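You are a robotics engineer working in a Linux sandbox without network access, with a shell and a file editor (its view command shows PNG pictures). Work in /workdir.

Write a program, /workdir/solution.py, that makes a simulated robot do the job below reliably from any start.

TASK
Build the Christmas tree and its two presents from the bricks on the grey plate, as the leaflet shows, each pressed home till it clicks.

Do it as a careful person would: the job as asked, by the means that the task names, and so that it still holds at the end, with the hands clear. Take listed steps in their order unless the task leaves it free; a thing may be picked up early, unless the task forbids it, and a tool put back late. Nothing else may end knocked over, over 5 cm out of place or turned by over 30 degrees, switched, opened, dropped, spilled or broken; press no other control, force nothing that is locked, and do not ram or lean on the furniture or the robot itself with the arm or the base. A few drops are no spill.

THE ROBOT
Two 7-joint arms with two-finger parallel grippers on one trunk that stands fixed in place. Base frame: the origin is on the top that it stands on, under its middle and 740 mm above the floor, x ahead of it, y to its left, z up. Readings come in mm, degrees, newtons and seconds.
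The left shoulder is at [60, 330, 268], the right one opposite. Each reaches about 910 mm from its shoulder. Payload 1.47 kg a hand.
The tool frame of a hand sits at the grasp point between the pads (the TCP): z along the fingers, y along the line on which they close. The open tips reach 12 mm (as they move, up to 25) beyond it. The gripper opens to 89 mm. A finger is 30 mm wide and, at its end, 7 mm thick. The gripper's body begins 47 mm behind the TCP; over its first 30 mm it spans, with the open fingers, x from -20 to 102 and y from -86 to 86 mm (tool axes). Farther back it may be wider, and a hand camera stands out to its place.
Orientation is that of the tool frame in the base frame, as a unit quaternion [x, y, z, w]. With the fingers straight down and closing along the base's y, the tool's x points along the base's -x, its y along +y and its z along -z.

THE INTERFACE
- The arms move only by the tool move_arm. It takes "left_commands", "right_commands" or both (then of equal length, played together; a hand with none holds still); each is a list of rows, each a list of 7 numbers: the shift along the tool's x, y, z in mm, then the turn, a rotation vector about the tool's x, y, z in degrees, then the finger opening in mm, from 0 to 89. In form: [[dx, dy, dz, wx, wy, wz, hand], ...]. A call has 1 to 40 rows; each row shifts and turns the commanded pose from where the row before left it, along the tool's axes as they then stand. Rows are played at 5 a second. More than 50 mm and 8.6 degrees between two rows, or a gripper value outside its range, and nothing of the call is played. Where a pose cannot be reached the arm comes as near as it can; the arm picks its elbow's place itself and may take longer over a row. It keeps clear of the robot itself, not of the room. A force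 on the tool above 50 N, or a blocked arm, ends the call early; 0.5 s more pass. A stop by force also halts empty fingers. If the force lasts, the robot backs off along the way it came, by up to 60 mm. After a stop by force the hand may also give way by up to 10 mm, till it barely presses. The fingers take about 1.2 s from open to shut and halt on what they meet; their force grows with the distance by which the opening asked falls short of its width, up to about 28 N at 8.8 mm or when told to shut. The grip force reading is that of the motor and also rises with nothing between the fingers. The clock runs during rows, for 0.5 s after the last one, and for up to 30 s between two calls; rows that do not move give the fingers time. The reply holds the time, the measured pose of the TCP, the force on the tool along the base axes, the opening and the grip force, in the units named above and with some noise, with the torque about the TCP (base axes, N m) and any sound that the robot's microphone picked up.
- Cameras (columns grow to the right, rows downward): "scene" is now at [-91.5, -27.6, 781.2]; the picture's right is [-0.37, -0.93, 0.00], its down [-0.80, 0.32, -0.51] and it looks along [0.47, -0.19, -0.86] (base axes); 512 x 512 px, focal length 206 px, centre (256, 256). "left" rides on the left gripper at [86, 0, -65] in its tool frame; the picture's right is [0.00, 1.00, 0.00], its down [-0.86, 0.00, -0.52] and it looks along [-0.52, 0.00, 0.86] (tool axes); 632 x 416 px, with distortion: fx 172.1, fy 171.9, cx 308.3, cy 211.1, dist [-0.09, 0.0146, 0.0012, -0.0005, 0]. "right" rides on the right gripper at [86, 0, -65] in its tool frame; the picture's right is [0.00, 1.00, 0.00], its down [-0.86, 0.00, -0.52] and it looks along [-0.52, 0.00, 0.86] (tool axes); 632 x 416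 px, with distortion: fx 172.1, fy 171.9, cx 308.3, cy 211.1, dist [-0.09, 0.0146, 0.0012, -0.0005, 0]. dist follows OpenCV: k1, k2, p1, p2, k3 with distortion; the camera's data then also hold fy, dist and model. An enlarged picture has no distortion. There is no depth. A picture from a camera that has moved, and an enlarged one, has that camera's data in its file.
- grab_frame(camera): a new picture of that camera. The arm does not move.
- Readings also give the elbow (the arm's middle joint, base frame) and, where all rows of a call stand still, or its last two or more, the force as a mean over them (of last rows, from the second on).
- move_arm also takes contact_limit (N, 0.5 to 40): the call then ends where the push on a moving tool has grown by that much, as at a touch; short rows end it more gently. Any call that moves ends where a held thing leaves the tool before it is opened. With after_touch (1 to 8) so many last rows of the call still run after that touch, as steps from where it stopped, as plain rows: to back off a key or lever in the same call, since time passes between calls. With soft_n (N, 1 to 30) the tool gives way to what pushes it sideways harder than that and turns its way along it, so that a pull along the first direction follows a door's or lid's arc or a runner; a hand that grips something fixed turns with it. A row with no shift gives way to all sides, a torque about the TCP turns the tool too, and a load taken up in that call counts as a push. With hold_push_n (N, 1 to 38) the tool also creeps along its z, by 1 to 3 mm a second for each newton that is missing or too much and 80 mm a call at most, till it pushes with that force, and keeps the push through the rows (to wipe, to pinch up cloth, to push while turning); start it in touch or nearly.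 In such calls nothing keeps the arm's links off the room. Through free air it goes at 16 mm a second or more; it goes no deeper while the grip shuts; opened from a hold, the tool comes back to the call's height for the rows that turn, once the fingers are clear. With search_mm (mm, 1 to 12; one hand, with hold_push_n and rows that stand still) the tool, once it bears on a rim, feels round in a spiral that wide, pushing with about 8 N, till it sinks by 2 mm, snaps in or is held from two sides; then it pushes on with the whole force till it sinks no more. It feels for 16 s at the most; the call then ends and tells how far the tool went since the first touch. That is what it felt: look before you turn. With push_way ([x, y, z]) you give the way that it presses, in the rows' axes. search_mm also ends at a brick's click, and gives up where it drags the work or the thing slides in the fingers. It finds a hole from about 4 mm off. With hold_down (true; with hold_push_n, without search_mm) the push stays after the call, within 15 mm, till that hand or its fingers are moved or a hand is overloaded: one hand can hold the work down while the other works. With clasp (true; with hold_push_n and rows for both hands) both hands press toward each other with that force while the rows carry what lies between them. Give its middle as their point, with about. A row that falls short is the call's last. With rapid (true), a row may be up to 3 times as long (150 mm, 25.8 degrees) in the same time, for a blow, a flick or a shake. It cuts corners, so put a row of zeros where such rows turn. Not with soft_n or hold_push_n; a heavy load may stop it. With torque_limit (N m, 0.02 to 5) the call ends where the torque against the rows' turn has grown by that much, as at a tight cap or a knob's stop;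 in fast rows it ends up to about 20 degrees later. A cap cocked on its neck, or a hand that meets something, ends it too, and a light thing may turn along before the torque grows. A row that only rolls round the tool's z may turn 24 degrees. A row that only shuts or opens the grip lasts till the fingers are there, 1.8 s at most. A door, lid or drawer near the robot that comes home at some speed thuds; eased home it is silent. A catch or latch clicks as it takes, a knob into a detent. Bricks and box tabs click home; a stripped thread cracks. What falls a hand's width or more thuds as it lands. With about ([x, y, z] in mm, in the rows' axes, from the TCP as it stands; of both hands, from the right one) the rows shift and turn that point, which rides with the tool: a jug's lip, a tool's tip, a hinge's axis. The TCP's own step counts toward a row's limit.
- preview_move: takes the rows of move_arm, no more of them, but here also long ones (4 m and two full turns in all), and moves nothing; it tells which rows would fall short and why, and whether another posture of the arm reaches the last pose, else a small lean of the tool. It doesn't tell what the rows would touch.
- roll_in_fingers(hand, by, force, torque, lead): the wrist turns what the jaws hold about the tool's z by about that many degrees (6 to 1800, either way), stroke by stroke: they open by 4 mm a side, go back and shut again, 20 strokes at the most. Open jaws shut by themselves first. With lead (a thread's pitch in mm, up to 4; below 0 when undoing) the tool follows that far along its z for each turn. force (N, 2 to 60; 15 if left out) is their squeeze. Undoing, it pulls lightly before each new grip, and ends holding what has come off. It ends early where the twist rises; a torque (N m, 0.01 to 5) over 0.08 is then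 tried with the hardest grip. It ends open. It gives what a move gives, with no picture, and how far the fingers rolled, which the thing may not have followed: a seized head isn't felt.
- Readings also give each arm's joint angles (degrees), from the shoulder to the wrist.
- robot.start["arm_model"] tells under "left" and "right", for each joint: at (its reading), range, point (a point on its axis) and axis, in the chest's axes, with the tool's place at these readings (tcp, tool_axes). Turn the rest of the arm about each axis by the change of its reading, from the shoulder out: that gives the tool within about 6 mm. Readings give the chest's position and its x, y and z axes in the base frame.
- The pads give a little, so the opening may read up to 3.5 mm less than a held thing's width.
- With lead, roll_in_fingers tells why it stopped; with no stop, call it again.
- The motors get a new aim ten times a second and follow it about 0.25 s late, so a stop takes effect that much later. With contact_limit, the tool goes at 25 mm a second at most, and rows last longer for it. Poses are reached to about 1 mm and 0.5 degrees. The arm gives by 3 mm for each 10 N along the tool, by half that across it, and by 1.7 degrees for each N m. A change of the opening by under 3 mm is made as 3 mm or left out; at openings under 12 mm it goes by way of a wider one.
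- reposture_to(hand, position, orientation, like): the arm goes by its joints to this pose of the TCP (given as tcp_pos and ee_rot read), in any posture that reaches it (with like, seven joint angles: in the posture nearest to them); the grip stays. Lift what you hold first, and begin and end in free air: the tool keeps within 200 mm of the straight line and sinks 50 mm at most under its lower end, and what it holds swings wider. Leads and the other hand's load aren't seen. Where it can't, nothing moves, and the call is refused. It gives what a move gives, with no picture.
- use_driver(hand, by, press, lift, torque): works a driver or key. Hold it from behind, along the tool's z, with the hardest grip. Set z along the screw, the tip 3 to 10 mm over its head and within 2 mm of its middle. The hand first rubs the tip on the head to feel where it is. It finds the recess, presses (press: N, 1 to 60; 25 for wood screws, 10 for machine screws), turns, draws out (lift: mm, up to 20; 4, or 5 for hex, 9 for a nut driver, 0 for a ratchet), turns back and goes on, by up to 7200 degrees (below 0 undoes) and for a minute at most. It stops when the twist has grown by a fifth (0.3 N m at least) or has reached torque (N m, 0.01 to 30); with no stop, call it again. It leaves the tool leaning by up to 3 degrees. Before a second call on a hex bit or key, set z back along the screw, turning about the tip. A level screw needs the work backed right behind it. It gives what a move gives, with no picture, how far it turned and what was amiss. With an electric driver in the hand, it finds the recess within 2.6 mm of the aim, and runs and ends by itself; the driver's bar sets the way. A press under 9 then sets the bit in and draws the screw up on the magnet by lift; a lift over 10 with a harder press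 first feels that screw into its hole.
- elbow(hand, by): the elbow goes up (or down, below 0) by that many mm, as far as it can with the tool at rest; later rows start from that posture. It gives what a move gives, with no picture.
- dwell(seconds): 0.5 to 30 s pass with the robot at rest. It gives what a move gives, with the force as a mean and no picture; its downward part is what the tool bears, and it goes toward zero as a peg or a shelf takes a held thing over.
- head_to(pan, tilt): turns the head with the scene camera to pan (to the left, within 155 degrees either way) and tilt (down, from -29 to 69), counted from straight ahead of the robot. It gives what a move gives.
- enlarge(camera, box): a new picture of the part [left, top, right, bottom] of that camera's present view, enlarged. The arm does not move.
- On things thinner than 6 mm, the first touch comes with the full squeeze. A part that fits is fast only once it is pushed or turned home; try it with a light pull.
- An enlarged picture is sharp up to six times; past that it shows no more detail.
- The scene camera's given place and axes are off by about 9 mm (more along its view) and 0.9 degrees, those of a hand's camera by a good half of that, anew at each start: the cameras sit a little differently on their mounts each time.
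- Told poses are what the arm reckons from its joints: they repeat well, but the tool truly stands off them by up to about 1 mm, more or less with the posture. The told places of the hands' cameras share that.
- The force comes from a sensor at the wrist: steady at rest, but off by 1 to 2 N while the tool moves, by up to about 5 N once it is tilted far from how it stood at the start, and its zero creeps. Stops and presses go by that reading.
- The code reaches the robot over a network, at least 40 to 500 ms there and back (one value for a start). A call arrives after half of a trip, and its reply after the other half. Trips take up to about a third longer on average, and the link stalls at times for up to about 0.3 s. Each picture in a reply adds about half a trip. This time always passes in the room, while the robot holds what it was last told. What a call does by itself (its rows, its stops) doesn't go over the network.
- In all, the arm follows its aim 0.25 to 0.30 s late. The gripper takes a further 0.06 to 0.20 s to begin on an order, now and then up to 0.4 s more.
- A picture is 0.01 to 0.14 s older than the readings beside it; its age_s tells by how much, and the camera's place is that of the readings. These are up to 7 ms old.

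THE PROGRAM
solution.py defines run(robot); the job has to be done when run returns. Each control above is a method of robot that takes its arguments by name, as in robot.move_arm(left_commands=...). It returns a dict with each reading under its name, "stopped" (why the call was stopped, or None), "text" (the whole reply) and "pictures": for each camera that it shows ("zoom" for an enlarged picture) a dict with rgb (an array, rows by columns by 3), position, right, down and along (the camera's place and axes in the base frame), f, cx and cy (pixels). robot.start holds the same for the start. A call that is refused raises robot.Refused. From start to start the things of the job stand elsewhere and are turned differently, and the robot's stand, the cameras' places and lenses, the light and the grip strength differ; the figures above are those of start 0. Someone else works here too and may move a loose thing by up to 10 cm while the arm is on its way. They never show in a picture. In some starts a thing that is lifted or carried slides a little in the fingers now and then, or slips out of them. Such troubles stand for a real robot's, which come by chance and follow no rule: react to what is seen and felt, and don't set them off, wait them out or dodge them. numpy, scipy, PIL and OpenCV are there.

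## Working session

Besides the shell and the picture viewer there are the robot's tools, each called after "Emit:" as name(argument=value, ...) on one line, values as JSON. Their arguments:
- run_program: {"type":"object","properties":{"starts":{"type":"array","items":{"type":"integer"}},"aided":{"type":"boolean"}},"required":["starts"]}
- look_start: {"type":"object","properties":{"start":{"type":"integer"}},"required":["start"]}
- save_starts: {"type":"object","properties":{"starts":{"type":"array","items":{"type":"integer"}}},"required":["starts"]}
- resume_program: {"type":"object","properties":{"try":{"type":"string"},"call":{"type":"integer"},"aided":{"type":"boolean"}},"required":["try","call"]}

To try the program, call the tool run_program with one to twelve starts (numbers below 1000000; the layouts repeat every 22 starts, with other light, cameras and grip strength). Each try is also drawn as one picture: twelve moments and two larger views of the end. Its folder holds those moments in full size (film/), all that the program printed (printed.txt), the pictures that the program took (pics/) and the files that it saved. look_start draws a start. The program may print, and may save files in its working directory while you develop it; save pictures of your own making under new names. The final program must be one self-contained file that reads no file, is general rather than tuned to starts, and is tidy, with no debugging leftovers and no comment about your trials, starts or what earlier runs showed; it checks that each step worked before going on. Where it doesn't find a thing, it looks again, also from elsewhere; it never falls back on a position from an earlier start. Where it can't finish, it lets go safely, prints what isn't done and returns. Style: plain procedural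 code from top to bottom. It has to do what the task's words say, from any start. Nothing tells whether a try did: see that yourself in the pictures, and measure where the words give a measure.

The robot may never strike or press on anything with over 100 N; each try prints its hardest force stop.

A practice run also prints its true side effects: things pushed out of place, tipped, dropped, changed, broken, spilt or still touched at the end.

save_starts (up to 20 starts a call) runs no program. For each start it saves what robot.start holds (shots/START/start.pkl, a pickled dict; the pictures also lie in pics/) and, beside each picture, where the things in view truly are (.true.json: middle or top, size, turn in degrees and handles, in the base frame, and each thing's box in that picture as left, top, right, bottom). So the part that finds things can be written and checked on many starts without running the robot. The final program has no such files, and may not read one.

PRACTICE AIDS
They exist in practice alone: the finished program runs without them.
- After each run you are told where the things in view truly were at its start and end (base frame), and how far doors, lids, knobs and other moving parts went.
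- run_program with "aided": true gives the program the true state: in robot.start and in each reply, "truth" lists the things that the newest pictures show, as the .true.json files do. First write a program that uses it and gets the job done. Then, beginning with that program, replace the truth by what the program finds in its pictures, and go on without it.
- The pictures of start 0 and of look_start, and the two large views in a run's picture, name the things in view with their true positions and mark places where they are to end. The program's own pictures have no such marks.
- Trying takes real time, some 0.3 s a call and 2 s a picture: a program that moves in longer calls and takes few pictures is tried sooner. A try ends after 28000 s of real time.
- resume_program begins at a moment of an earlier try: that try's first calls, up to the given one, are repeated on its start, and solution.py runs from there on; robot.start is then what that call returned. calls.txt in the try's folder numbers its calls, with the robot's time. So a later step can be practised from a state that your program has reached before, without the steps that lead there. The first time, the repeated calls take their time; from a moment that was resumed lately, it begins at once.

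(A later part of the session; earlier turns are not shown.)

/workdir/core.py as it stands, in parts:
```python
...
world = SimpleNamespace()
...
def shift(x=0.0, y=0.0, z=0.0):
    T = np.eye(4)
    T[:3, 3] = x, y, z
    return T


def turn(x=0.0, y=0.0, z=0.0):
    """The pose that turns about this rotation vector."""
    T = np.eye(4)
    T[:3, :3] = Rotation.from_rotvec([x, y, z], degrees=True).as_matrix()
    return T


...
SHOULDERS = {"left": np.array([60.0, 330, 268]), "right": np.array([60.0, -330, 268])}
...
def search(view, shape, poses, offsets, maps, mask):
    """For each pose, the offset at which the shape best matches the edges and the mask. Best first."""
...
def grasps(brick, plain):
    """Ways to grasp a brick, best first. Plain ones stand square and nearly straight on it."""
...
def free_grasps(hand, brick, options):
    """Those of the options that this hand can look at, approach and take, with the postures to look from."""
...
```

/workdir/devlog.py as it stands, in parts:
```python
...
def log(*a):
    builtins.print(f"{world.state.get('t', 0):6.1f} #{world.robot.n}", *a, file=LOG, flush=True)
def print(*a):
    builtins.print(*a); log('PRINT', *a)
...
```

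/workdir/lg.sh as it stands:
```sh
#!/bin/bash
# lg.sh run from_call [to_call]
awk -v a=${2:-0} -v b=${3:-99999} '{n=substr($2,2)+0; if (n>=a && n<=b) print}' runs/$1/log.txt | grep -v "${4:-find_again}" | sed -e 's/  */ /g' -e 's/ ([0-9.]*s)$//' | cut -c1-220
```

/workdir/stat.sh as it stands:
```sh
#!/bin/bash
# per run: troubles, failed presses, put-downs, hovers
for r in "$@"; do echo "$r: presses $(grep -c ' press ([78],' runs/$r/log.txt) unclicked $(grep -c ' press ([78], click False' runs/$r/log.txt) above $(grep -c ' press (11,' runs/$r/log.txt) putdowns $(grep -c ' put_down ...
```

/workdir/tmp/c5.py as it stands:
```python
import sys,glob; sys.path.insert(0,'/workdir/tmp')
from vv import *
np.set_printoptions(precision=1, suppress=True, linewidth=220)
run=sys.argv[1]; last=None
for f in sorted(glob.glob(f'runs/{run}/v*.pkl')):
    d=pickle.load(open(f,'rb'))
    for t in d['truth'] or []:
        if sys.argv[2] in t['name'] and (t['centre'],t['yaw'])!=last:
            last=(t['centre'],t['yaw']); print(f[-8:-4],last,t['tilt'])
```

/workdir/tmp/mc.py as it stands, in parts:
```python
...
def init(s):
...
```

Emit:
run_program(starts=[105,111,112,113,114,115,116,117,118,119,120,121])

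```text
start 105: the program ran to its end; ended at 715 s after 419 calls; force stops 0; side effects: none; picture: runs/035_start105/film.png
truly, at the start (base frame, mm): grey base plate middle [482.0, -206.0, 15.0], turned 0.0 degrees; red two-by-four brick middle [182.0, -203.0, 22.0], turned 168.0 degrees; green two-by-six brick middle [649.0, -271.0, 22.0], turned 1.0 degrees; orange two-by-two brick middle [298.0, -159.0, 22.0], turned -152.0 degrees; green two-by-two sloped brick middle [345.0, -267.0, 22.0], turned -7.0 degrees; green two-by-two sloped brick middle [233.0, -124.0, 22.0], turned 177.0 degrees; green two-by-four brick middle [699.0, -202.0, 22.0], turned -2.0 degrees; green two-by-two sloped brick middle [615.0, -198.0, 22.0], turned -3.0 degrees; green two-by-two sloped brick middle [613.0, -131.0, 22.0], turned -178.0 degrees; green two-by-two brick middle [116.0, -216.0, 12.0], turned 6.0 degrees; yellow round brick middle [124.0, -139.0, 12.0], turned 103.0 degrees; blue two-by-two brick middle [677.0, -373.0, 12.0], turned -76.0 degrees; red two-by-two brick middle [445.0, -299.0, 22.0], turned -175.0 degrees; brick tree leaflet middle [578.0, 121.0, 133.0], turned -7.0 degrees; brick board middle [480.0, -205.0, 5.0], turned 0.0 degrees
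truly, at the end (base frame, mm): grey base plate middle [484.0, -205.0, 15.0], turned 0.0 degrees; red two-by-four brick middle [483.0, -189.0, 28.0], turned -180.0 degrees; green two-by-six brick middle [484.0, -189.0, 47.0], turned 0.0 degrees; orange two-by-two brick middle [484.0, -189.0, 67.0], turned -180.0 degrees; green two-by-two sloped brick middle [452.0, -189.0, 67.0], turned -180.0 degrees; green two-by-two sloped brick middle [500.0, -188.0, 105.0], turned 0.0 degrees; green two-by-four brick middle [484.0, -189.0, 86.0], turned 0.0 degrees; green two-by-two sloped brick middle [516.0, -188.0, 66.0], turned 0.0 degrees; green two-by-two sloped brick middle [468.0, -189.0, 105.0], turned -180.0 degrees; green two-by-two brick middle [484.0, -189.0, 124.0], turned 0.0 degrees; yellow round brick middle [484.0, -189.0, 144.0], turned 0.0 degrees; blue two-by-two brick middle [436.0, -237.0, 28.0], turned -90.0 degrees; red two-by-two brick middle [532.0, -236.0, 28.0], turned 91.0 degrees
Trouble with the green slope brick: the fingers did not close on the brick.

start 111: the program ran to its end; ended at 636 s after 373 calls; force stops 0; side effects: none; picture: runs/035_start111/film.png
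truly, at the start (base frame, mm): grey base plate middle [483.0, -209.0, 15.0], turned 0.0 degrees; red two-by-four brick middle [214.0, -209.0, 22.0], turned 1.0 degrees; green two-by-six brick middle [691.0, -370.0, 18.0], turned -21.0 degrees; orange two-by-two brick middle [332.0, -92.0, 22.0], turned 146.0 degrees; green two-by-two sloped brick middle [316.0, -225.0, 22.0], turned -128.0 degrees; green two-by-two sloped brick middle [289.0, -154.0, 22.0], turned 59.0 degrees; green two-by-four brick middle [701.0, -202.0, 22.0], turned -2.0 degrees; green two-by-two sloped brick middle [617.0, -199.0, 22.0], turned -2.0 degrees; green two-by-two sloped brick middle [613.0, -132.0, 22.0], turned -177.0 degrees; green two-by-two brick middle [187.0, -303.0, 22.0], turned 160.0 degrees; yellow round brick middle [137.0, -237.0, 17.0], turned -127.0 degrees; blue two-by-two brick middle [781.0, -214.0, 22.0], turned 71.0 degrees; red two-by-two brick middle [267.0, -278.0, 22.0], turned -177.0 degrees; brick tree leaflet middle [447.0, 104.0, 133.0], turned 2.0 degrees; brick board middle [482.0, -208.0, 5.0], turned 1.0 degrees
truly, at the end (base frame, mm): grey base plate middle [486.0, -208.0, 15.0], turned 0.0 degrees; red two-by-four brick middle [486.0, -192.0, 28.0], turned 0.0 degrees; green two-by-six brick middle [486.0, -192.0, 47.0], turned 0.0 degrees; orange two-by-two brick middle [486.0, -192.0, 67.0], turned 90.0 degrees; green two-by-two sloped brick middle [502.0, -192.0, 105.0], turned 0.0 degrees; green two-by-two sloped brick middle [470.0, -192.0, 105.0], turned 180.0 degrees; green two-by-four brick middle [486.0, -192.0, 86.0], turned 0.0 degrees; green two-by-two sloped brick middle [518.0, -192.0, 66.0], turned 1.0 degrees; green two-by-two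 sloped brick middle [454.0, -192.0, 67.0], turned -180.0 degrees; green two-by-two brick middle [486.0, -192.0, 124.0], turned -180.0 degrees; yellow round brick middle [486.0, -192.0, 143.0], turned -90.0 degrees; blue two-by-two brick middle [438.0, -240.0, 28.0], turned -180.0 degrees; red two-by-two brick middle [534.0, -240.0, 28.0], turned 90.0 degrees

start 112: the program ran to its end; ended at 612 s after 379 calls; force stops 0; side effects: none; picture: runs/035_start112/film.png
truly, at the start (base frame, mm): grey base plate middle [601.0, 309.0, 15.0], turned 24.0 degrees; red two-by-four brick middle [768.0, 218.0, 22.0], turned -5.0 degrees; green two-by-six brick middle [214.0, 168.0, 22.0], turned 113.0 degrees; orange two-by-two brick middle [667.0, 135.0, 22.0], turned -4.0 degrees; green two-by-two sloped brick middle [722.0, 270.0, 22.0], turned 174.0 degrees; green two-by-two sloped brick middle [735.0, 133.0, 22.0], turned 2.0 degrees; green two-by-four brick middle [379.0, 353.0, 21.0], turned 124.0 degrees; green two-by-two sloped brick middle [385.0, 198.0, 22.0], turned 177.0 degrees; green two-by-two sloped brick middle [387.0, 131.0, 22.0], turned 2.0 degrees; green two-by-two brick middle [881.0, 265.0, 12.0], turned -74.0 degrees; yellow round brick middle [882.0, 101.0, 12.0], turned -52.0 degrees; blue two-by-two brick middle [238.0, 374.0, 12.0], turned -148.0 degrees; red two-by-two brick middle [590.0, 194.0, 22.0], turned 81.0 degrees; brick tree leaflet middle [593.0, -122.0, 133.0], turned 173.0 degrees; brick board middle [520.0, 205.0, 5.0], turned -180.0 degrees
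truly, at the end (base frame, mm): grey base plate middle [604.0, 309.0, 15.0], turned 25.0 degrees; red two-by-four brick middle [597.0, 324.0, 28.0], turned 25.0 degrees; green two-by-six brick middle [597.0, 324.0, 47.0], turned -155.0 degrees; orange two-by-two brick middle [597.0, 324.0, 67.0], turned 25.0 degrees; green two-by-two sloped brick middle [626.0, 337.0, 67.0], turned 25.0 degrees; green two-by-two sloped brick middle [568.0, 310.0, 66.0], turned -154.0 degrees; green two-by-four brick middle [597.0, 324.0, 86.0], turned -155.0 degrees; green two-by-two sloped brick middle [612.0, 330.0, 105.0], turned 25.0 degrees; green two-by-two sloped brick middle [583.0, 317.0, 105.0], turned -155.0 degrees; green two-by-two brick middle [597.0, 324.0, 124.0], turned -65.0 degrees; yellow round brick middle [597.0, 324.0, 143.0], turned -65.0 degrees; blue two-by-two brick middle [574.0, 260.0, 28.0], turned 115.0 degrees; red two-by-two brick middle [661.0, 301.0, 28.0], turned 115.0 degrees

start 113: the program ran to its end; ended at 426 s after 351 calls; force stops 0; side effects: none; picture: runs/035_start113/film.png
truly, at the start (base frame, mm): grey base plate middle [511.0, 85.0, 15.0], turned 92.0 degrees; red two-by-four brick middle [463.0, -293.0, 12.0], turned -160.0 degrees; green two-by-six brick middle [570.0, 255.0, 22.0], turned 93.0 degrees; orange two-by-two brick middle [508.0, -160.0, 22.0], turned 25.0 degrees; green two-by-two sloped brick middle [522.0, -34.0, 22.0], turned 70.0 degrees; green two-by-two sloped brick middle [447.0, -135.0, 22.0], turned -85.0 degrees; green two-by-four brick middle [664.0, 236.0, 19.0], turned -163.0 degrees; green two-by-two sloped brick middle [498.0, 218.0, 22.0], turned 90.0 degrees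; green two-by-two sloped brick middle [432.0, 213.0, 22.0], turned -86.0 degrees; green two-by-two brick middle [457.0, -227.0, 22.0], turned -163.0 degrees; yellow round brick middle [533.0, -296.0, 12.0], turned -55.0 degrees; blue two-by-two brick middle [523.0, 385.0, 22.0], turned 52.0 degrees; red two-by-two brick middle [594.0, -103.0, 22.0], turned 42.0 degrees; brick board middle [511.0, 83.0, 5.0], turned 92.0 degrees; brick tree leaflet middle [199.0, -5.0, 133.0], turned 80.0 degrees
truly, at the end (base frame, mm): grey base plate middle [513.0, 86.0, 15.0], turned 92.0 degrees; red two-by-four brick middle [497.0, 85.0, 28.0], turned -88.0 degrees; green two-by-six brick middle [497.0, 85.0, 47.0], turned 92.0 degrees; orange two-by-two brick middle [498.0, 85.0, 67.0], turned 2.0 degrees; green two-by-two sloped brick middle [496.0, 117.0, 67.0], turned 92.0 degrees; green two-by-two sloped brick middle [498.0, 69.0, 105.0], turned -88.0 degrees; green two-by-four brick middle [498.0, 85.0, 86.0], turned 92.0 degrees; green two-by-two sloped brick middle [499.0, 53.0, 67.0], turned -88.0 degrees; green two-by-two sloped brick middle [497.0, 101.0, 105.0], turned 92.0 degrees; green two-by-two brick middle [498.0, 85.0, 124.0], turned -178.0 degrees; yellow round brick middle [498.0, 85.0, 143.0], turned 2.0 degrees; blue two-by-two brick middle [547.0, 39.0, 28.0], turned 2.0 degrees; red two-by-two brick middle [544.0, 135.0, 28.0], turned 2.0 degrees

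start 114: the program ran to its end; ended at 621 s after 450 calls; force stops 0; side effects: none; picture: runs/035_start114/film.png
truly, at the start (base frame, mm): grey base plate middle [482.0, -206.0, 15.0], turned 0.0 degrees; red two-by-four brick middle [106.0, -229.0, 12.0], turned 171.0 degrees; green two-by-six brick middle [649.0, -271.0, 22.0], turned 1.0 degrees; orange two-by-two brick middle [329.0, -106.0, 22.0], turned -122.0 degrees; green two-by-two sloped brick middle [252.0, -242.0, 22.0], turned -13.0 degrees; green two-by-two sloped brick middle [256.0, -322.0, 22.0], turned -9.0 degrees; green two-by-four brick middle [645.0, -342.0, 22.0], turned 49.0 degrees; green two-by-two sloped brick middle [615.0, -198.0, 22.0], turned -3.0 degrees; green two-by-two sloped brick middle [613.0, -131.0, 22.0], turned -178.0 degrees; green two-by-two brick middle [196.0, -298.0, 22.0], turned -180.0 degrees; yellow round brick middle [127.0, -177.0, 12.0], turned -84.0 degrees; blue two-by-two brick middle [765.0, -365.0, 17.0], turned 35.0 degrees; red two-by-two brick middle [321.0, -277.0, 22.0], turned 86.0 degrees; brick tree leaflet middle [458.0, 112.0, 133.0], turned 14.0 degrees; brick board middle [480.0, -205.0, 5.0], turned 0.0 degrees
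truly, at the end (base frame, mm): grey base plate middle [483.0, -206.0, 15.0], turned 0.0 degrees; red two-by-four brick middle [483.0, -190.0, 28.0], turned 180.0 degrees; green two-by-six brick middle [483.0, -190.0, 47.0], turned 0.0 degrees; orange two-by-two brick middle [483.0, -190.0, 67.0], turned 180.0 degrees; green two-by-two sloped brick middle [499.0, -190.0, 105.0], turned 0.0 degrees; green two-by-two sloped brick middle [467.0, -190.0, 105.0], turned 180.0 degrees; green two-by-four brick middle [483.0, -190.0, 86.0], turned 0.0 degrees; green two-by-two sloped brick middle [515.0, -190.0, 67.0], turned 0.0 degrees; green two-by-two sloped brick middle [451.0, -189.0, 67.0], turned 180.0 degrees; green two-by-two brick middle [483.0, -190.0, 124.0], turned 180.0 degrees; yellow round brick middle [483.0, -190.0, 143.0], turned -90.0 degrees; blue two-by-two brick middle [435.0, -237.0, 28.0], turned 90.0 degrees; red two-by-two brick middle [531.0, -238.0, 28.0], turned 0.0 degrees
Trouble with the green 2x6 brick: the fingers met something beside the brick.
Trouble with the blue 2x2 brick: the brick met something on its way down.

start 115: the program ran to its end; ended at 460 s after 372 calls; force stops 0; side effects: none; picture: runs/035_start115/film.png
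truly, at the start (base frame, mm): grey base plate middle [482.0, -206.0, 15.0], turned 0.0 degrees; red two-by-four brick middle [209.0, -309.0, 22.0], turned -96.0 degrees; green two-by-six brick middle [692.0, -364.0, 18.0], turned 169.0 degrees; orange two-by-two brick middle [306.0, -134.0, 22.0], turned 178.0 degrees; green two-by-two sloped brick middle [383.0, -276.0, 22.0], turned -157.0 degrees; green two-by-two sloped brick middle [243.0, -124.0, 22.0], turned -29.0 degrees; green two-by-four brick middle [699.0, -202.0, 22.0], turned -2.0 degrees; green two-by-two sloped brick middle [615.0, -198.0, 22.0], turned -3.0 degrees; green two-by-two sloped brick middle [613.0, -131.0, 22.0], turned -178.0 degrees; green two-by-two brick middle [130.0, -64.0, 12.0], turned -87.0 degrees; yellow round brick middle [112.0, -167.0, 12.0], turned 88.0 degrees; blue two-by-two brick middle [670.0, -296.0, 22.0], turned -71.0 degrees; red two-by-two brick middle [280.0, -252.0, 22.0], turned 63.0 degrees; brick tree leaflet middle [472.0, 98.0, 133.0], turned -11.0 degrees; brick board middle [480.0, -205.0, 5.0], turned 0.0 degrees
truly, at the end (base frame, mm): grey base plate middle [484.0, -206.0, 15.0], turned 0.0 degrees; red two-by-four brick middle [484.0, -190.0, 28.0], turned 0.0 degrees; green two-by-six brick middle [484.0, -190.0, 47.0], turned 180.0 degrees; orange two-by-two brick middle [484.0, -190.0, 67.0], turned 180.0 degrees; green two-by-two sloped brick middle [516.0, -190.0, 67.0], turned 0.0 degrees; green two-by-two sloped brick middle [468.0, -190.0, 105.0], turned 180.0 degrees; green two-by-four brick middle [484.0, -190.0, 86.0], turned 0.0 degrees; green two-by-two sloped brick middle [452.0, -190.0, 67.0], turned 180.0 degrees; green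 two-by-two sloped brick middle [500.0, -190.0, 105.0], turned 0.0 degrees; green two-by-two brick middle [484.0, -190.0, 124.0], turned 180.0 degrees; yellow round brick middle [484.0, -190.0, 143.0], turned 90.0 degrees; blue two-by-two brick middle [436.0, -237.0, 28.0], turned -90.0 degrees; red two-by-two brick middle [532.0, -238.0, 28.0], turned -90.0 degrees

start 116: the program ran to its end; ended at 615 s after 470 calls; force stops 0; side effects: none; picture: runs/035_start116/film.png
truly, at the start (base frame, mm): grey base plate middle [518.0, 206.0, 15.0], turned 180.0 degrees; red two-by-four brick middle [902.0, 242.0, 12.0], turned -165.0 degrees; green two-by-six brick middle [351.0, 271.0, 22.0], turned -179.0 degrees; orange two-by-two brick middle [669.0, 94.0, 22.0], turned 69.0 degrees; green two-by-two sloped brick middle [732.0, 194.0, 22.0], turned -116.0 degrees; green two-by-two sloped brick middle [735.0, 133.0, 22.0], turned 2.0 degrees; green two-by-four brick middle [312.0, 340.0, 22.0], turned -121.0 degrees; green two-by-two sloped brick middle [385.0, 198.0, 22.0], turned 177.0 degrees; green two-by-two sloped brick middle [387.0, 131.0, 22.0], turned 2.0 degrees; green two-by-two brick middle [825.0, 208.0, 22.0], turned 53.0 degrees; yellow round brick middle [768.0, 332.0, 22.0], turned 22.0 degrees; blue two-by-two brick middle [218.0, 243.0, 22.0], turned 42.0 degrees; red two-by-two brick middle [639.0, 210.0, 22.0], turned 6.0 degrees; brick tree leaflet middle [634.0, -103.0, 133.0], turned -180.0 degrees; brick board middle [520.0, 205.0, 5.0], turned 180.0 degrees
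truly, at the end (base frame, mm): grey base plate middle [520.0, 206.0, 15.0], turned -179.0 degrees; red two-by-four brick middle [520.0, 190.0, 28.0], turned -179.0 degrees; green two-by-six brick middle [520.0, 190.0, 47.0], turned -179.0 degrees; orange two-by-two brick middle [520.0, 190.0, 67.0], turned 90.0 degrees; green two-by-two sloped brick middle [504.0, 190.0, 105.0], turned -180.0 degrees; green two-by-two sloped brick middle [536.0, 190.0, 105.0], turned 1.0 degrees; green two-by-four brick middle [520.0, 190.0, 86.0], turned -179.0 degrees; green two-by-two sloped brick middle [488.0, 189.0, 67.0], turned -180.0 degrees; green two-by-two sloped brick middle [552.0, 190.0, 67.0], turned 1.0 degrees; green two-by-two brick middle [520.0, 190.0, 124.0], turned -89.0 degrees; yellow round brick middle [520.0, 190.0, 143.0], turned 1.0 degrees; blue two-by-two brick middle [568.0, 238.0, 28.0], turned -179.0 degrees; red two-by-two brick middle [472.0, 237.0, 28.0], turned 1.0 degrees
Trouble with the green slope brick: the arm did not arrive: stopped (left hand): the held thing left the tool; the commanded pose is now the measured one.
Trouble with the green 2x2 brick: the arm did not arrive: stopped (left hand): the held thing left the tool; the commanded pose is now the measured one.

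start 117: the program ran to its end; ended at 658 s after 386 calls; force stops 0; side effects: none; picture: runs/035_start117/film.png
truly, at the start (base frame, mm): grey base plate middle [482.0, -206.0, 15.0], turned 0.0 degrees; red two-by-four brick middle [217.0, -332.0, 22.0], turned -178.0 degrees; green two-by-six brick middle [649.0, -271.0, 22.0], turned 1.0 degrees; orange two-by-two brick middle [333.0, -134.0, 22.0], turned 176.0 degrees; green two-by-two sloped brick middle [369.0, -223.0, 22.0], turned 152.0 degrees; green two-by-two sloped brick middle [265.0, -133.0, 22.0], turned -178.0 degrees; green two-by-four brick middle [750.0, -346.0, 22.0], turned 164.0 degrees; green two-by-two sloped brick middle [615.0, -198.0, 22.0], turned -3.0 degrees; green two-by-two sloped brick middle [613.0, -131.0, 22.0], turned -178.0 degrees; green two-by-two brick middle [171.0, -207.0, 22.0], turned 87.0 degrees; yellow round brick middle [121.0, -161.0, 12.0], turned 178.0 degrees; blue two-by-two brick middle [669.0, -339.0, 22.0], turned -64.0 degrees; red two-by-two brick middle [306.0, -267.0, 22.0], turned 93.0 degrees; brick tree leaflet middle [379.0, 119.0, 133.0], turned -8.0 degrees; brick board middle [480.0, -205.0, 5.0], turned 0.0 degrees
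truly, at the end (base frame, mm): grey base plate middle [487.0, -205.0, 15.0], turned 1.0 degrees; red two-by-four brick middle [487.0, -189.0, 28.0], turned -179.0 degrees; green two-by-six brick middle [487.0, -189.0, 47.0], turned 1.0 degrees; orange two-by-two brick middle [487.0, -189.0, 67.0], turned -179.0 degrees; green two-by-two sloped brick middle [519.0, -189.0, 67.0], turned 1.0 degrees; green two-by-two sloped brick middle [471.0, -189.0, 105.0], turned -180.0 degrees; green two-by-four brick middle [487.0, -189.0, 86.0], turned -179.0 degrees; green two-by-two sloped brick middle [455.0, -189.0, 67.0], turned -179.0 degrees; green two-by-two sloped brick middle [503.0, -189.0, 105.0], turned 0.0 degrees; green two-by-two brick middle [487.0, -189.0, 124.0], turned 1.0 degrees; yellow round brick middle [487.0, -189.0, 143.0], turned -179.0 degrees; blue two-by-two brick middle [439.0, -237.0, 28.0], turned -89.0 degrees; red two-by-two brick middle [535.0, -236.0, 28.0], turned 1.0 degrees

start 118: the program ran to its end; ended at 231 s after 134 calls; force stops 0; side effects: none; picture: runs/035_start118/film.png
truly, at the start (base frame, mm): grey base plate middle [516.0, 204.0, 15.0], turned 180.0 degrees; red two-by-four brick middle [903.0, 224.0, 12.0], turned -140.0 degrees; green two-by-six brick middle [334.0, 322.0, 22.0], turned 4.0 degrees; orange two-by-two brick middle [667.0, 47.0, 18.0], turned -129.0 degrees; green two-by-two sloped brick middle [622.0, 287.0, 22.0], turned 43.0 degrees; green two-by-two sloped brick middle [733.0, 131.0, 22.0], turned 2.0 degrees; green two-by-four brick middle [239.0, 365.0, 16.0], turned -5.0 degrees; green two-by-two sloped brick middle [383.0, 196.0, 22.0], turned 177.0 degrees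; green two-by-two sloped brick middle [386.0, 129.0, 22.0], turned 2.0 degrees; green two-by-two brick middle [771.0, 291.0, 22.0], turned -102.0 degrees; yellow round brick middle [798.0, 167.0, 22.0], turned -58.0 degrees; blue two-by-two brick middle [235.0, 300.0, 22.0], turned -38.0 degrees; red two-by-two brick middle [710.0, 271.0, 22.0], turned 32.0 degrees; brick tree leaflet middle [483.0, -103.0, 133.0], turned -179.0 degrees; brick board middle [518.0, 203.0, 5.0], turned 180.0 degrees
truly, at the end (base frame, mm): grey base plate middle [516.0, 204.0, 15.0], turned 180.0 degrees; red two-by-four brick middle [935.0, 157.0, 12.0], turned -136.0 degrees; green two-by-six brick middle [334.0, 322.0, 22.0], turned 4.0 degrees; orange two-by-two brick middle [667.0, 47.0, 18.0], turned -129.0 degrees; green two-by-two sloped brick middle [622.0, 287.0, 22.0], turned 43.0 degrees; green two-by-two sloped brick middle [733.0, 131.0, 22.0], turned 2.0 degrees; green two-by-four brick middle [239.0, 365.0, 16.0], turned -5.0 degrees; green two-by-two sloped brick middle [383.0, 196.0, 22.0], turned 177.0 degrees; green two-by-two sloped brick middle [386.0, 129.0, 22.0], turned 2.0 degrees; green two-by-two brick middle [771.0, 291.0, 22.0], turned -102.0 degrees; yellow round brick middle [798.0, 167.0, 22.0], turned -58.0 degrees; blue two-by-two brick middle [235.0, 300.0, 22.0], turned -38.0 degrees; red two-by-two brick middle [710.0, 271.0, 22.0], turned 32.0 degrees
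Trouble with the red 2x4 brick: no hand can take it.
Trouble with the red 2x4 brick: no hand can take it.
Trouble with the red 2x4 brick: no hand can take it.
Trouble with the red 2x4 brick: no hand can take it.
Trouble with the red 2x4 brick: no hand can take it.
Trouble with the red 2x4 brick: no hand can take it.
Not built in: the red 2x4 brick.
Not built in: the green 2x6 brick.
Not built in: the orange 2x2 brick.
Not built in: the green slope brick.
Not built in: the green slope brick.
Not built in: the green 2x4 brick.
Not built in: the green slope brick.
Not built in: the green slope brick.
Not built in: the green 2x2 brick.
Not built in: the yellow round brick.
Not built in: the red 2x2 brick.
Not built in: the blue 2x2 brick.

start 119: the program ran to its end; ended at 467 s after 363 calls; force stops 0; side effects: none; picture: runs/035_start119/film.png
truly, at the start (base frame, mm): grey base plate middle [418.0, -310.0, 15.0], turned -60.0 degrees; red two-by-four brick middle [170.0, -174.0, 22.0], turned 74.0 degrees; green two-by-six brick middle [639.0, -356.0, 20.0], turned -164.0 degrees; orange two-by-two brick middle [333.0, -134.0, 22.0], turned 176.0 degrees; green two-by-two sloped brick middle [347.0, -181.0, 22.0], turned 86.0 degrees; green two-by-two sloped brick middle [265.0, -133.0, 22.0], turned -178.0 degrees; green two-by-four brick middle [778.0, -178.0, 22.0], turned 49.0 degrees; green two-by-two sloped brick middle [615.0, -198.0, 22.0], turned -3.0 degrees; green two-by-two sloped brick middle [613.0, -131.0, 22.0], turned -178.0 degrees; green two-by-two brick middle [104.0, -195.0, 12.0], turned 50.0 degrees; yellow round brick middle [186.0, -285.0, 22.0], turned -170.0 degrees; blue two-by-two brick middle [784.0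, -322.0, 22.0], turned -92.0 degrees; red two-by-two brick middle [287.0, -264.0, 22.0], turned 41.0 degrees; brick tree leaflet middle [381.0, 100.0, 133.0], turned 7.0 degrees; brick board middle [480.0, -205.0, 5.0], turned 0.0 degrees
truly, at the end (base frame, mm): grey base plate middle [419.0, -311.0, 15.0], turned -61.0 degrees; red two-by-four brick middle [405.0, -319.0, 28.0], turned -61.0 degrees; green two-by-six brick middle [405.0, -319.0, 47.0], turned -61.0 degrees; orange two-by-two brick middle [405.0, -319.0, 67.0], turned 119.0 degrees; green two-by-two sloped brick middle [390.0, -291.0, 67.0], turned 119.0 degrees; green two-by-two sloped brick middle [398.0, -304.0, 105.0], turned 118.0 degrees; green two-by-four brick middle [405.0, -319.0, 86.0], turned 118.0 degrees; green two-by-two sloped brick middle [420.0, -347.0, 67.0], turned -62.0 degrees; green two-by-two sloped brick middle [413.0, -333.0, 105.0], turned -61.0 degrees; green two-by-two brick middle [405.0, -318.0, 124.0], turned 29.0 degrees; yellow round brick middle [405.0, -318.0, 144.0], turned 119.0 degrees; blue two-by-two brick middle [470.0, -338.0, 28.0], turned 119.0 degrees; red two-by-two brick middle [424.0, -254.0, 28.0], turned 119.0 degrees

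start 120: the program ran to its end; ended at 537 s after 381 calls; force stops 0; side effects: none; picture: runs/035_start120/film.png
truly, at the start (base frame, mm): grey base plate middle [482.0, -206.0, 15.0], turned 0.0 degrees; red two-by-four brick middle [193.0, -275.0, 22.0], turned 86.0 degrees; green two-by-six brick middle [652.0, -301.0, 22.0], turned -175.0 degrees; orange two-by-two brick middle [330.0, -34.0, 12.0], turned 45.0 degrees; green two-by-two sloped brick middle [363.0, -202.0, 22.0], turned -126.0 degrees; green two-by-two sloped brick middle [268.0, -145.0, 22.0], turned 97.0 degrees; green two-by-four brick middle [699.0, -202.0, 22.0], turned -2.0 degrees; green two-by-two sloped brick middle [615.0, -198.0, 22.0], turned -3.0 degrees; green two-by-two sloped brick middle [613.0, -131.0, 22.0], turned -178.0 degrees; green two-by-two brick middle [140.0, -130.0, 19.0], turned 123.0 degrees; yellow round brick middle [116.0, -188.0, 12.0], turned -117.0 degrees; blue two-by-two brick middle [780.0, -177.0, 22.0], turned -72.0 degrees; red two-by-two brick middle [356.0, -268.0, 22.0], turned 54.0 degrees; brick tree leaflet middle [504.0, 112.0, 133.0], turned 2.0 degrees; brick board middle [480.0, -205.0, 5.0], turned 0.0 degrees
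truly, at the end (base frame, mm): grey base plate middle [485.0, -204.0, 15.0], turned -2.0 degrees; red two-by-four brick middle [485.0, -188.0, 28.0], turned -2.0 degrees; green two-by-six brick middle [485.0, -188.0, 47.0], turned 178.0 degrees; orange two-by-two brick middle [485.0, -188.0, 67.0], turned -2.0 degrees; green two-by-two sloped brick middle [517.0, -190.0, 67.0], turned -2.0 degrees; green two-by-two sloped brick middle [469.0, -188.0, 105.0], turned 178.0 degrees; green two-by-four brick middle [485.0, -188.0, 86.0], turned -2.0 degrees; green two-by-two sloped brick middle [453.0, -187.0, 67.0], turned 178.0 degrees; green two-by-two sloped brick middle [501.0, -189.0, 105.0], turned -2.0 degrees; green two-by-two brick middle [485.0, -188.0, 124.0], turned 88.0 degrees; yellow round brick middle [485.0, -188.0, 144.0], turned -92.0 degrees; blue two-by-two brick middle [435.0, -234.0, 28.0], turned -2.0 degrees; red two-by-two brick middle [531.0, -238.0, 28.0], turned -92.0 degrees
Trouble with the green 2x2 brick: it is not in sight.

start 121: the program ran to its end; ended at 496 s after 401 calls; force stops 0; side effects: none; picture: runs/035_start121/film.png
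truly, at the start (base frame, mm): grey base plate middle [482.0, -206.0, 15.0], turned 0.0 degrees; red two-by-four brick middle [189.0, -146.0, 22.0], turned -138.0 degrees; green two-by-six brick middle [649.0, -271.0, 22.0], turned 1.0 degrees; orange two-by-two brick middle [288.0, -167.0, 22.0], turned 137.0 degrees; green two-by-two sloped brick middle [366.0, -274.0, 22.0], turned 166.0 degrees; green two-by-two sloped brick middle [332.0, -65.0, 22.0], turned 17.0 degrees; green two-by-four brick middle [776.0, -206.0, 22.0], turned -111.0 degrees; green two-by-two sloped brick middle [615.0, -198.0, 22.0], turned -3.0 degrees; green two-by-two sloped brick middle [613.0, -131.0, 22.0], turned -178.0 degrees; green two-by-two brick middle [158.0, -270.0, 22.0], turned -38.0 degrees; yellow round brick middle [112.0, -172.0, 12.0], turned 136.0 degrees; blue two-by-two brick middle [734.0, -319.0, 22.0], turned 128.0 degrees; red two-by-two brick middle [269.0, -292.0, 22.0], turned -17.0 degrees; brick tree leaflet middle [514.0, 122.0, 133.0], turned 2.0 degrees; brick board middle [480.0, -205.0, 5.0], turned 0.0 degrees
truly, at the end (base frame, mm): grey base plate middle [483.0, -205.0, 15.0], turned -1.0 degrees; red two-by-four brick middle [483.0, -189.0, 28.0], turned 179.0 degrees; green two-by-six brick middle [483.0, -189.0, 47.0], turned -1.0 degrees; orange two-by-two brick middle [483.0, -189.0, 67.0], turned 89.0 degrees; green two-by-two sloped brick middle [451.0, -189.0, 67.0], turned 180.0 degrees; green two-by-two sloped brick middle [467.0, -189.0, 105.0], turned 179.0 degrees; green two-by-four brick middle [483.0, -189.0, 86.0], turned 179.0 degrees; green two-by-two sloped brick middle [515.0, -190.0, 67.0], turned -1.0 degrees;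 green two-by-two sloped brick middle [499.0, -190.0, 105.0], turned -1.0 degrees; green two-by-two brick middle [483.0, -189.0, 124.0], turned -1.0 degrees; yellow round brick middle [483.0, -189.0, 143.0], turned 89.0 degrees; blue two-by-two brick middle [434.0, -237.0, 28.0], turned 89.0 degrees; red two-by-two brick middle [530.0, -238.0, 28.0], turned -91.0 degrees
Trouble with the green 2x6 brick: lifting the brick failed: stopped in row 4 (right hand): the held thing left the tool; the commanded pose is now the measured one.
```

```bash
cd /workdir && ./lg.sh 035_start118 0 70 'find_again|search_build' | grep -v "identify [^r]" | head -40; python3 tmp/c5.py 035_start118 'red two-by-four' | head; sed -i 's/ press (\[78\], click False/ press ([78],.*click False/' stat.sh; ./stat.sh $(cd runs; ls -d 035_*); for f in runs/035*/log.txt; do echo "$f $(grep -o 'heard: [^{]*' $f | grep -o 'click' | wc -l) $(grep -o 'heard: [^{]*' $f | grep -o 'pop' | wc -l) $(grep -c DONE $f) $(grep -c ENLARGE $f)"; done
```

```text
 3.2 #3 find_board_and_leaflet [546.1 180.2 0. 178.9 0. ] [ 496.2 -126. 0. -179.8 0. ]
 16.3 #7 find_again board [514.1 199.2 0. 180. 0. ] 0.98
 16.3 #8 find_again leaflet [ 481.6 -110.8 0. -178.6 0. ] 0.98
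 16.3 #9 search_build [512.4 200.7 12.9 179.6 0.4] 0.86
 20.3 #11 search_build [511.4 203.3 11.9 179.7 0.6] 0.95
 23.4 #13 search_build [516.5 207. 10.2 179.7 0.2] 0.94
 26.6 #15 search_build [516.6 203.7 9.8 179.7 0.2] 0.95
 30.6 #17 search_build [516.9 203.6 9.9 179.7 0. ] 0.95
 30.6 #17 calibrate left [ 3.67 -1.81 1.21 0.36 0.21 0.03] [516.8 203.5 10. 179.7 0.1]
 32.9 #19 find_again board [ 519.7 202.4 0. -179.9 0. ] 0.98
 32.9 #20 find_again leaflet [ 486.8 -104.5 0. -178.7 0. ] 0.99
 32.9 #21 search_build [517.9 203.8 10.3 -0.2 0.1] 0.85
 32.9 #23 identify red [894. 228. 20.] 3341 None False -> 2x4 [904.8 225.5 -0. 39.8 0.5] 0.90
 32.9 #24 identify red [712. 271. 20.] 1579 None False -> 2x2 [710.8 271.5 10.5 32.2 0.3] 0.87
 32.9 #33 survey 12 missing {}
 32.9 #33 survey 12 missing {}
 32.9 #33 plan_pick lim 1 left red 2x4 [904.8 225.5 -0. 39.8 0.5] grip [-19.19 1.66 32.77 -0. -45. 0. ] gap 61 cost 26.5 q [ 16. 63. -5. 59. -50. 33. 80.]
 52.9 #36 identify red [925. 181. 20.] 2063 None False -> 2x4 [924. 181.6 -0.4 42.9 0.4] 0.82
 52.9 #36 plan_pick lim 1 left red 2x4 [924. 181.6 -0.4 42.9 0.4] grip [-19.82 -0.94 28.81 42.89 -42.89 -82.39] gap 87 cost 34.0 q [ 1. 65. 9. 61. 71. 20. -95.]
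 62.8 #39 identify red [933. 160. 20.] 2401 None False -> 2x4 [935.7 158. -0.7 44.2 0.3] 0.91
 62.8 #39 plan_pick None
 62.8 #39 build_step TROUBLE no hand can take it
 62.8 #39 PRINT Trouble with the red 2x4 brick: no hand can take it.
 84.3 #43 find_again board [ 519.1 202.4 0. -180. 0. ] 0.98
 84.3 #44 find_again leaflet [ 485.4 -105. 0. -178.9 0. ] 0.99
 84.3 #45 search_build [516.9 204. 10.9 -0.3 0. ] 0.85
 84.3 #47 identify red [926. 162. 20.] 3577 None False -> 2x4 [936. 158.2 0.4 44. 0.5] 0.87
 84.3 #48 identify red [711. 271. 20.] 1564 None False -> 2x2 [710. 271.2 10.6 32.1 0.2] 0.86
 84.3 #56 survey 12 missing {}
 84.3 #56 plan_pick None
 84.3 #56 build_step TROUBLE no hand can take it
 84.3 #56 PRINT Trouble with the red 2x4 brick: no hand can take it.
 109.7 #58 find_again board [ 518.8 202.3 0. -179.9 0. ] 0.98
 109.7 #59 find_again leaflet [ 485.7 -105.1 0. -178.9 0. ] 0.99
 109.7 #60 search_build [517.2 203.8 10.8 179.7 0.1] 0.86
 109.7 #62 identify red [926. 162. 20.] 3566 None False -> 2x4 [936.4 157.9 0.1 44.1 0.5] 0.87
 109.7 #63 identify red [711. 270. 20.] 1562 None False -> 2x2 [710.3 271. 10.6 32.1 0.2] 0.86
035_start105: presses 13 unclicked 2 above 1 putdowns 4 hover 0 calib 1 done 12 end 708.3
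 341.8 #201 PRINT Trouble with the green slope brick: the fingers did not close on the brick.
035_start111: presses 14 unclicked 2 above 0 putdowns 2 hover 0 calib 1 done 12 end 630.2
035_start112: presses 13 unclicked 1 above 0 putdowns 3 hover 0 calib 1 done 12 end 605.8
035_start113: presses 12 unclicked 0 above 0 putdowns 2 hover 0 calib 1 done 12 end 422.7
035_start114: presses 12 unclicked 2 above 3 putdowns 3 hover 0 calib 2 done 12 end 616.4
 164.3 #92 PRINT Trouble with the green 2x6 brick: the fingers met something beside the brick.
 570.2 #416 move_arm {'contact_limit': 8} stopped: stopped in row 3 (right hand): the held thing left the tool; the commanded pose is now the measured one heard: thud {} 
 572.8 #416 PRINT Trouble with the blue 2x2 brick: the brick met something on its way down.
035_start115: presses 14 unclicked 2 above 0 putdowns 2 hover 0 calib 1 done 12 end 455.0
035_start116: presses 13 unclicked 1 above 0 putdowns 6 hover 0 calib 1 done 12 end 610.0
 250.6 #200 reposture_to {} stopped: stopped (left hand): the held thing left the tool; the commanded pose is now the measured one heard: None {} []
 252.3 #200 PRINT Trouble with the green slope brick: the arm did not arrive: stopped (left hand): the held thing left the tool; the commanded pose is now the measured on
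 357.7 #285 reposture_to {} stopped: stopped (left hand): the held thing left the tool; the commanded pose is now the measured one heard: None {} []
 359.9 #285 PRINT Trouble with the green 2x2 brick: the arm did not arrive: stopped (left hand): the held thing left the tool; the commanded pose is now the measured one.
035_start117: presses 14 unclicked 2 above 0 putdowns 3 hover 0 calib 1 done 12 end 651.7
035_start118: presses 0 unclicked 0 above 0 putdowns 0 hover 0 calib 1 done 0 end 231.2
 62.8 #39 PRINT Trouble with the red 2x4 brick: no hand can take it.
 84.3 #56 PRINT Trouble with the red 2x4 brick: no hand can take it.
 109.7 #71 PRINT Trouble with the red 2x4 brick: no hand can take it.
 135.6 #86 PRINT Trouble with the red 2x4 brick: no hand can take it.
 162.7 #101 PRINT Trouble with the red 2x4 brick: no hand can take it.
 189.2 #117 PRINT Trouble with the red 2x4 brick: no hand can take it.
 231.2 #134 PRINT Not built in: the red 2x4 brick.
 231.2 #134 PRINT Not built in: the green 2x6 brick.
 231.2 #134 PRINT Not built in: the orange 2x2 brick.
 231.2 #134 PRINT Not built in: the green slope brick.
 231.2 #134 PRINT Not built in: the green slope brick.
 231.2 #134 PRINT Not built in: the green 2x4 brick.
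 231.2 #134 PRINT Not built in: the green slope brick.
 231.2 #134 PRINT Not built in: the green slope brick.
 231.2 #134 PRINT Not built in: the green 2x2 brick.
 231.2 #134 PRINT Not built in: the yellow round brick.
 231.2 #134 PRINT Not built in: the red 2x2 brick.
 231.2 #134 PRINT Not built in: the blue 2x2 brick.
035_start119: presses 12 unclicked 1 above 1 putdowns 2 hover 0 calib 1 done 12 end 461.6
035_start120: presses 12 unclicked 0 above 0 putdowns 3 hover 0 calib 1 done 12 end 532.4
 336.7 #242 PRINT Trouble with the green 2x2 brick: it is not in sight.
035_start121: presses 14 unclicked 2 above 0 putdowns 2 hover 0 calib 1 done 12 end 490.7
 86.4 #63 move_arm {} stopped: stopped in row 4 (right hand): the held thing left the tool; the commanded pose is now the measured one heard: None {} [[-0.3, -0.4, 0.0]]
 88.0 #63 PRINT Trouble with the green 2x6 brick: lifting the brick failed: stopped in row 4 (right hand): the held thing left the tool; the commanded pose is now the mea
runs/035_start105/log.txt 12 0 12 0
runs/035_start111/log.txt 12 0 12 0
runs/035_start112/log.txt 12 0 12 0
runs/035_start113/log.txt 12 0 12 0
runs/035_start114/log.txt 12 0 12 0
runs/035_start115/log.txt 12 0 12 0
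runs/035_start116/log.txt 12 0 12 0
runs/035_start117/log.txt 12 0 12 0
runs/035_start118/log.txt 0 0 0 0
runs/035_start119/log.txt 12 0 12 0
runs/035_start120/log.txt 12 0 12 0
runs/035_start121/log.txt 12 0 12 0
```

View /workdir/runs/035_start118/film.png

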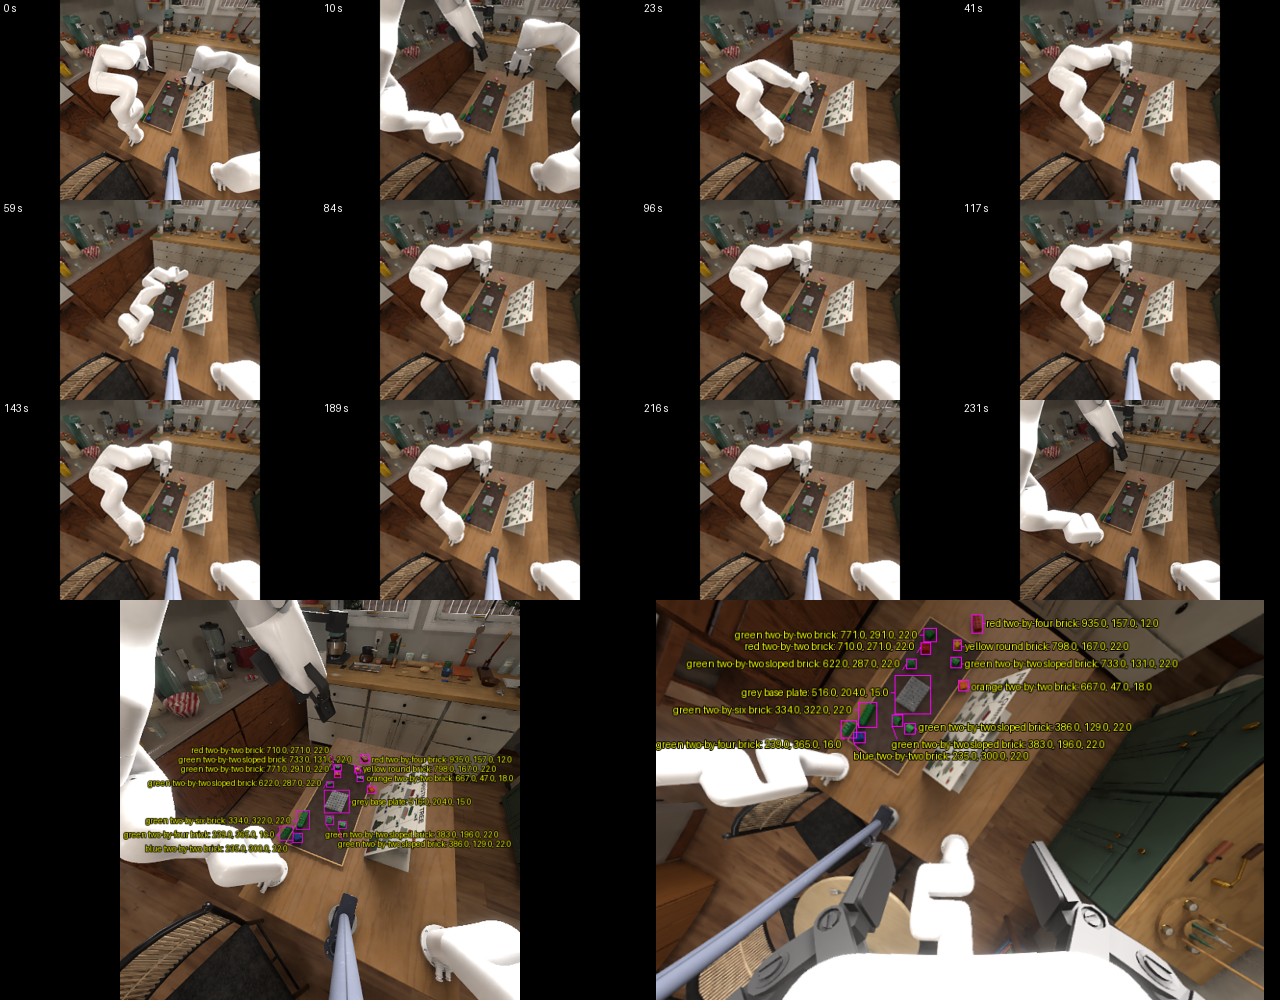

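```bash
cd /workdir && cat > tmp/m1.py <<'E'
import glob,re,numpy as np
S={'left':np.array([60,330]),'right':np.array([60,-330])}
n=0
for f in sorted(glob.glob('runs/02[3-9]*/log.txt')+glob.glob('runs/03[0235]*/log.txt')):
    last=None; n+=1; k=0
    for l in open(f):
        m=re.search(r'^\s*([\d.]+) #(\d+) plan_pick (?:lim \d )?(left|right) (\w+) (\w+) \[([^\]]*)\]',l)
        if m:
            p=np.array(m[6].split(),float)
            if last and last[0]==(m[4],m[5]) and 12<np.linalg.norm(p[:2]-last[1][:2])<105:
                print(f[5:18],'t',m[1],'step',k,m[4],m[5],last[1][:2].round(),p[:2].round(),'moved',np.linalg.norm(p[:2]-last[1][:2]).round(),'radial',np.linalg.norm(last[1][:2]-S[m[3]]).round(),np.linalg.norm(p[:2]-S[m[3]]).round())
            last=((m[4],m[5]),p)
        elif 'look_at_held' in l or 'TROUBLE' in l: last=None
        if 'DONE' in l: k+=1
print(n)
E
python3 tmp/m1.py; sed -n 1,200p tmp/mc.py
```

```text
024_start13/l t 204.2 step 5 green 2x4 [313. 340.] [264. 371.] moved 58.0 radial 254.0 208.0
024_start14/l t 59.9 step 0 red 2x4 [ 565. -292.] [ 548. -342.] moved 53.0 radial 801.0 831.0
024_start14/l t 68.5 step 0 red 2x4 [ 548. -342.] [ 536. -378.] moved 38.0 radial 488.0 479.0
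028_start16/l t 609.6 step 0 green slope [482. 211.] [414. 211.] moved 69.0 radial 439.0 373.0
033_start103/ t 150.5 step 2 orange 2x2 [666. 133.] [670. 211.] moved 78.0 radial 637.0 621.0
035_start118/ t 52.9 step 0 red 2x4 [905. 226.] [924. 182.] moved 48.0 radial 851.0 877.0
56
# planning-only Monte Carlo with a kinematic stand-in for the robot
import sys,time; sys.path.insert(0,'/workdir/tmp')
from dl import *
import core
MOUNT=shift(86,0,-65); MOUNT[:3,:3]=np.c_[[0,1,0],[-0.857,0,-0.515],[-0.515,0,0.857]]
def set_q(hand,q):
    T=forward(hand,q)[0][0]
    world.state[hand+'_joint angles']=list(q); world.state[hand+'_tcp_pos']=T[:3,3]; world.state[hand+'_ee_rot']=Rotation.from_matrix(T[:3,:3]).as_quat(); world.aim[hand]=T
def swing(hand,goal): set_q(hand,goal)
def move_straight(hand,goal,step=25,**k):
    q,ok=solve_joints(hand,goal[None],joint_angles(hand))
    set_q(hand,q[0])
    if arm_room(hand,q,PARKED)[0]<5: EV.append('TOUCH%d'%arm_room(hand,q,PARKED)[0])
    if not ok[0] and deviation(goal,tool_pose(hand))>3: EV.append('short')
def set_gap(hand,gap):
    world.gap[hand]=gap; world.state[hand+'_finger_gap']=gap if gap else world.width
_pick=core.pick
def pick(plan):
    world.width=plan.grasp.width; EV.append(f'{plan.hand[0]}{disorder(plan.brick.kind,plan.brick.pose)}>{plan.limit}'+('' if belongs(plan.brick,STEPS[len(world.built)]) else 'n')); _pick(plan)
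def hover(hand,step,target):
    carry(hand,world.plate@target,hover_height(step)); return True
def place(hand,step,target):
    move_straight(hand,world.plate@target@inverse(world.held[hand].grip)); let_go(hand); return True
def finish(hand,step,c): world.built.append(step)
def survey(): overlook(0,-50)
EV=[]
for k,v in dict(swing=swing,move_straight=move_straight,set_gap=set_gap,pick=pick,hover=hover,place=place,finish=finish,survey=survey,look=lambda *a:None,look_at_held=lambda *a:None,update_bricks=lambda v:None,calibrate=lambda h:world.calibrated.add(h)).items(): setattr(core,k,v)
def init(s):
    w=truth_of(D(s)['truth']); vars(world).update(vars(w))
    if (inverse(world.board)@world.leaflet)[1,3]<0: world.board=world.board@turn(z=180)
    for b in world.loose: b.pose[2,3]=max(b.pose[2,3],0)
    world.state={}; world.aim={}; world.mount={h:MOUNT for h in HANDS}; world.robot=SimpleNamespace(Refused=KeyError)
    for h in HANDS: set_q(h,PARKED); world.state[h+'_finger_gap']=89
    world.gap, world.held = {hand: 89 for hand in HANDS}, {hand: None for hand in HANDS}
    world.built,world.shunned,world.used_places,world.last_grasp,world.calibrated=[],[],[],None,set()
    world.plate=front_first(world.plate); survey()
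def do_step(step):
    for _ in range(5):
        try: core.build_step(step); return True
        except Trouble as e:
            EV.append(str(e)[:22])
            try: core.back_off(); survey()
            except Trouble as e: EV.append('B:'+str(e)[:22])
    return False
def scatter(brick,rng):
    rest=[b for b in world.loose if b is not brick]
    blocks=np.concatenate([moved(T,SHAPES[k].block) for k,T in [(k,world.plate@T) for k,T in build_parts()]+[(b.kind,b.pose) for b in rest]]+[ARM_BASES,HEAD_POLE,moved(world.leaflet,SHAPES['leaflet'].solids)])
    while True:
        u=rng.random(); p=(1-u)*brick.pose[:3,3]+u*world.plate[:3,3]+rng.normal(0,45,3)
        lies=LIES[brick.kind]; lie=lies[rng.integers(len(lies))][0]
        ins=inside_board(p).min()
        if -20<ins<0: continue
        T=set_down(brick.kind,shift(*p)@turn(z=rng.uniform(0,360))@lie@shift(z=-HEIGHT/2),10*(ins>0))
        c=apply(T,SHAPES[brick.kind].corners); c=((c[:,None]+c)/2).reshape(-1,3)
        if depth_outside(c,blocks).min()>0.5: brick.pose=T; return
if __name__=='__main__':
    mode=sys.argv[1]
    if mode=='plain':
        for s in map(int,sys.argv[2:]):
            init(s); t=time.time(); out=[]
            for step in STEPS:
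                EV.clear(); ok=do_step(step); out.append(','.join(EV))
                if not ok: out.append('FAILED'); break
            print(s,f'{time.time()-t:.0f}s',' | '.join(out).replace('0>1',''),flush=True)
    else:
        for seed in range(int(sys.argv[2]),int(sys.argv[3])):
            rng=np.random.default_rng(seed); s=rng.integers(22); k=rng.integers(12); init(s)
            for step in STEPS[:k]:
                world.loose.remove(next(b for b in world.loose if belongs(b,step))) if 0 else None
                b=next(b for b in world.loose if belongs(b,step)); world.loose=[o for o in world.loose if o is not b]; world.built.append(step)
            step=STEPS[k]; b=[b for b in world.loose if belongs(b,step)]
            world.loose=[o for o in world.loose if not any(o is x for x in b[1:])]; b=b[0]
            core.missing_bricks=lambda: []
            scatter(b,rng); rel=(inverse(world.plate)@b.pose); p0=middle(b.pose); EV.clear(); t=time.time(); LIE=b.pose[2,:3].round(1); ok=(sys.argv[-1]=="dry") or do_step(step)
            print(seed,'L',s,'step',k,step[1],p0.round(),LIE,middle(rel)[:2].round(),f'{time.time()-t:.0f}s','ok' if ok else 'FAILED',','.join(EV)[:150],flush=True)
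```

```bash
cd /workdir && cat > tmp/r1.py <<'E'
import sys; sys.path.insert(0,'/workdir/tmp')
from mc import *
init(8)
world.loose=[]
for kind,colour in (('2x4','red'),('2x2','orange')):
    out=[]
    for ang in range(0,91 if kind=='2x4' else 46,15):
        best=None
        for r in range(840,930,6):
            d=np.radians(-11); p=SHOULDERS['left'][:2]+r*np.array([np.cos(d),np.sin(d)])
            b=SimpleNamespace(colour=colour,kind=kind,pose=shift(*p,0)@turn(z=-11+ang)); world.loose=[b]
            g=free_grasps('left',b,grasps(b,False))
            if not g: break
            best=(r,g[0][1].round())
        print(kind,ang,best,flush=True)
E
OMP_NUM_THREADS=1 python3 tmp/r1.py
```

```text
2x4 0 (906, array([ 11.,  65.,   0.,  72.,   0., -12.,   0.]))
2x4 15 (906, array([ 17.,  65., -10.,  72.,  -8., -11.,  18.]))
2x4 30 (906, array([ 23.,  67., -23.,  68., -31.,  -8.,  54.]))
2x4 45 (894, array([ 20.,  64., -10.,  61., -72.,  18.,  95.]))
2x4 60 (882, array([  3.,  65.,  15.,  62.,  70.,   9., -92.]))
2x4 75 (888, array([  6.,  66.,   9.,  71.,   7., -11., -16.]))
2x4 90 (894, array([ 11.,  66.,   0.,  71.,   0., -12.,  -0.]))
2x2 0 (894, array([ 11.,  65.,  -0.,  71.,   0., -11.,  -0.]))
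2x2 15 (894, array([ 20.,  66., -18.,  62., -66.,   4.,  89.]))
2x2 30 (894, array([ 22.,  67., -22.,  68., -29.,  -8.,  51.]))
2x2 45 (888, array([ 20.,  65., -11.,  61., -72.,  17.,  95.]))
```

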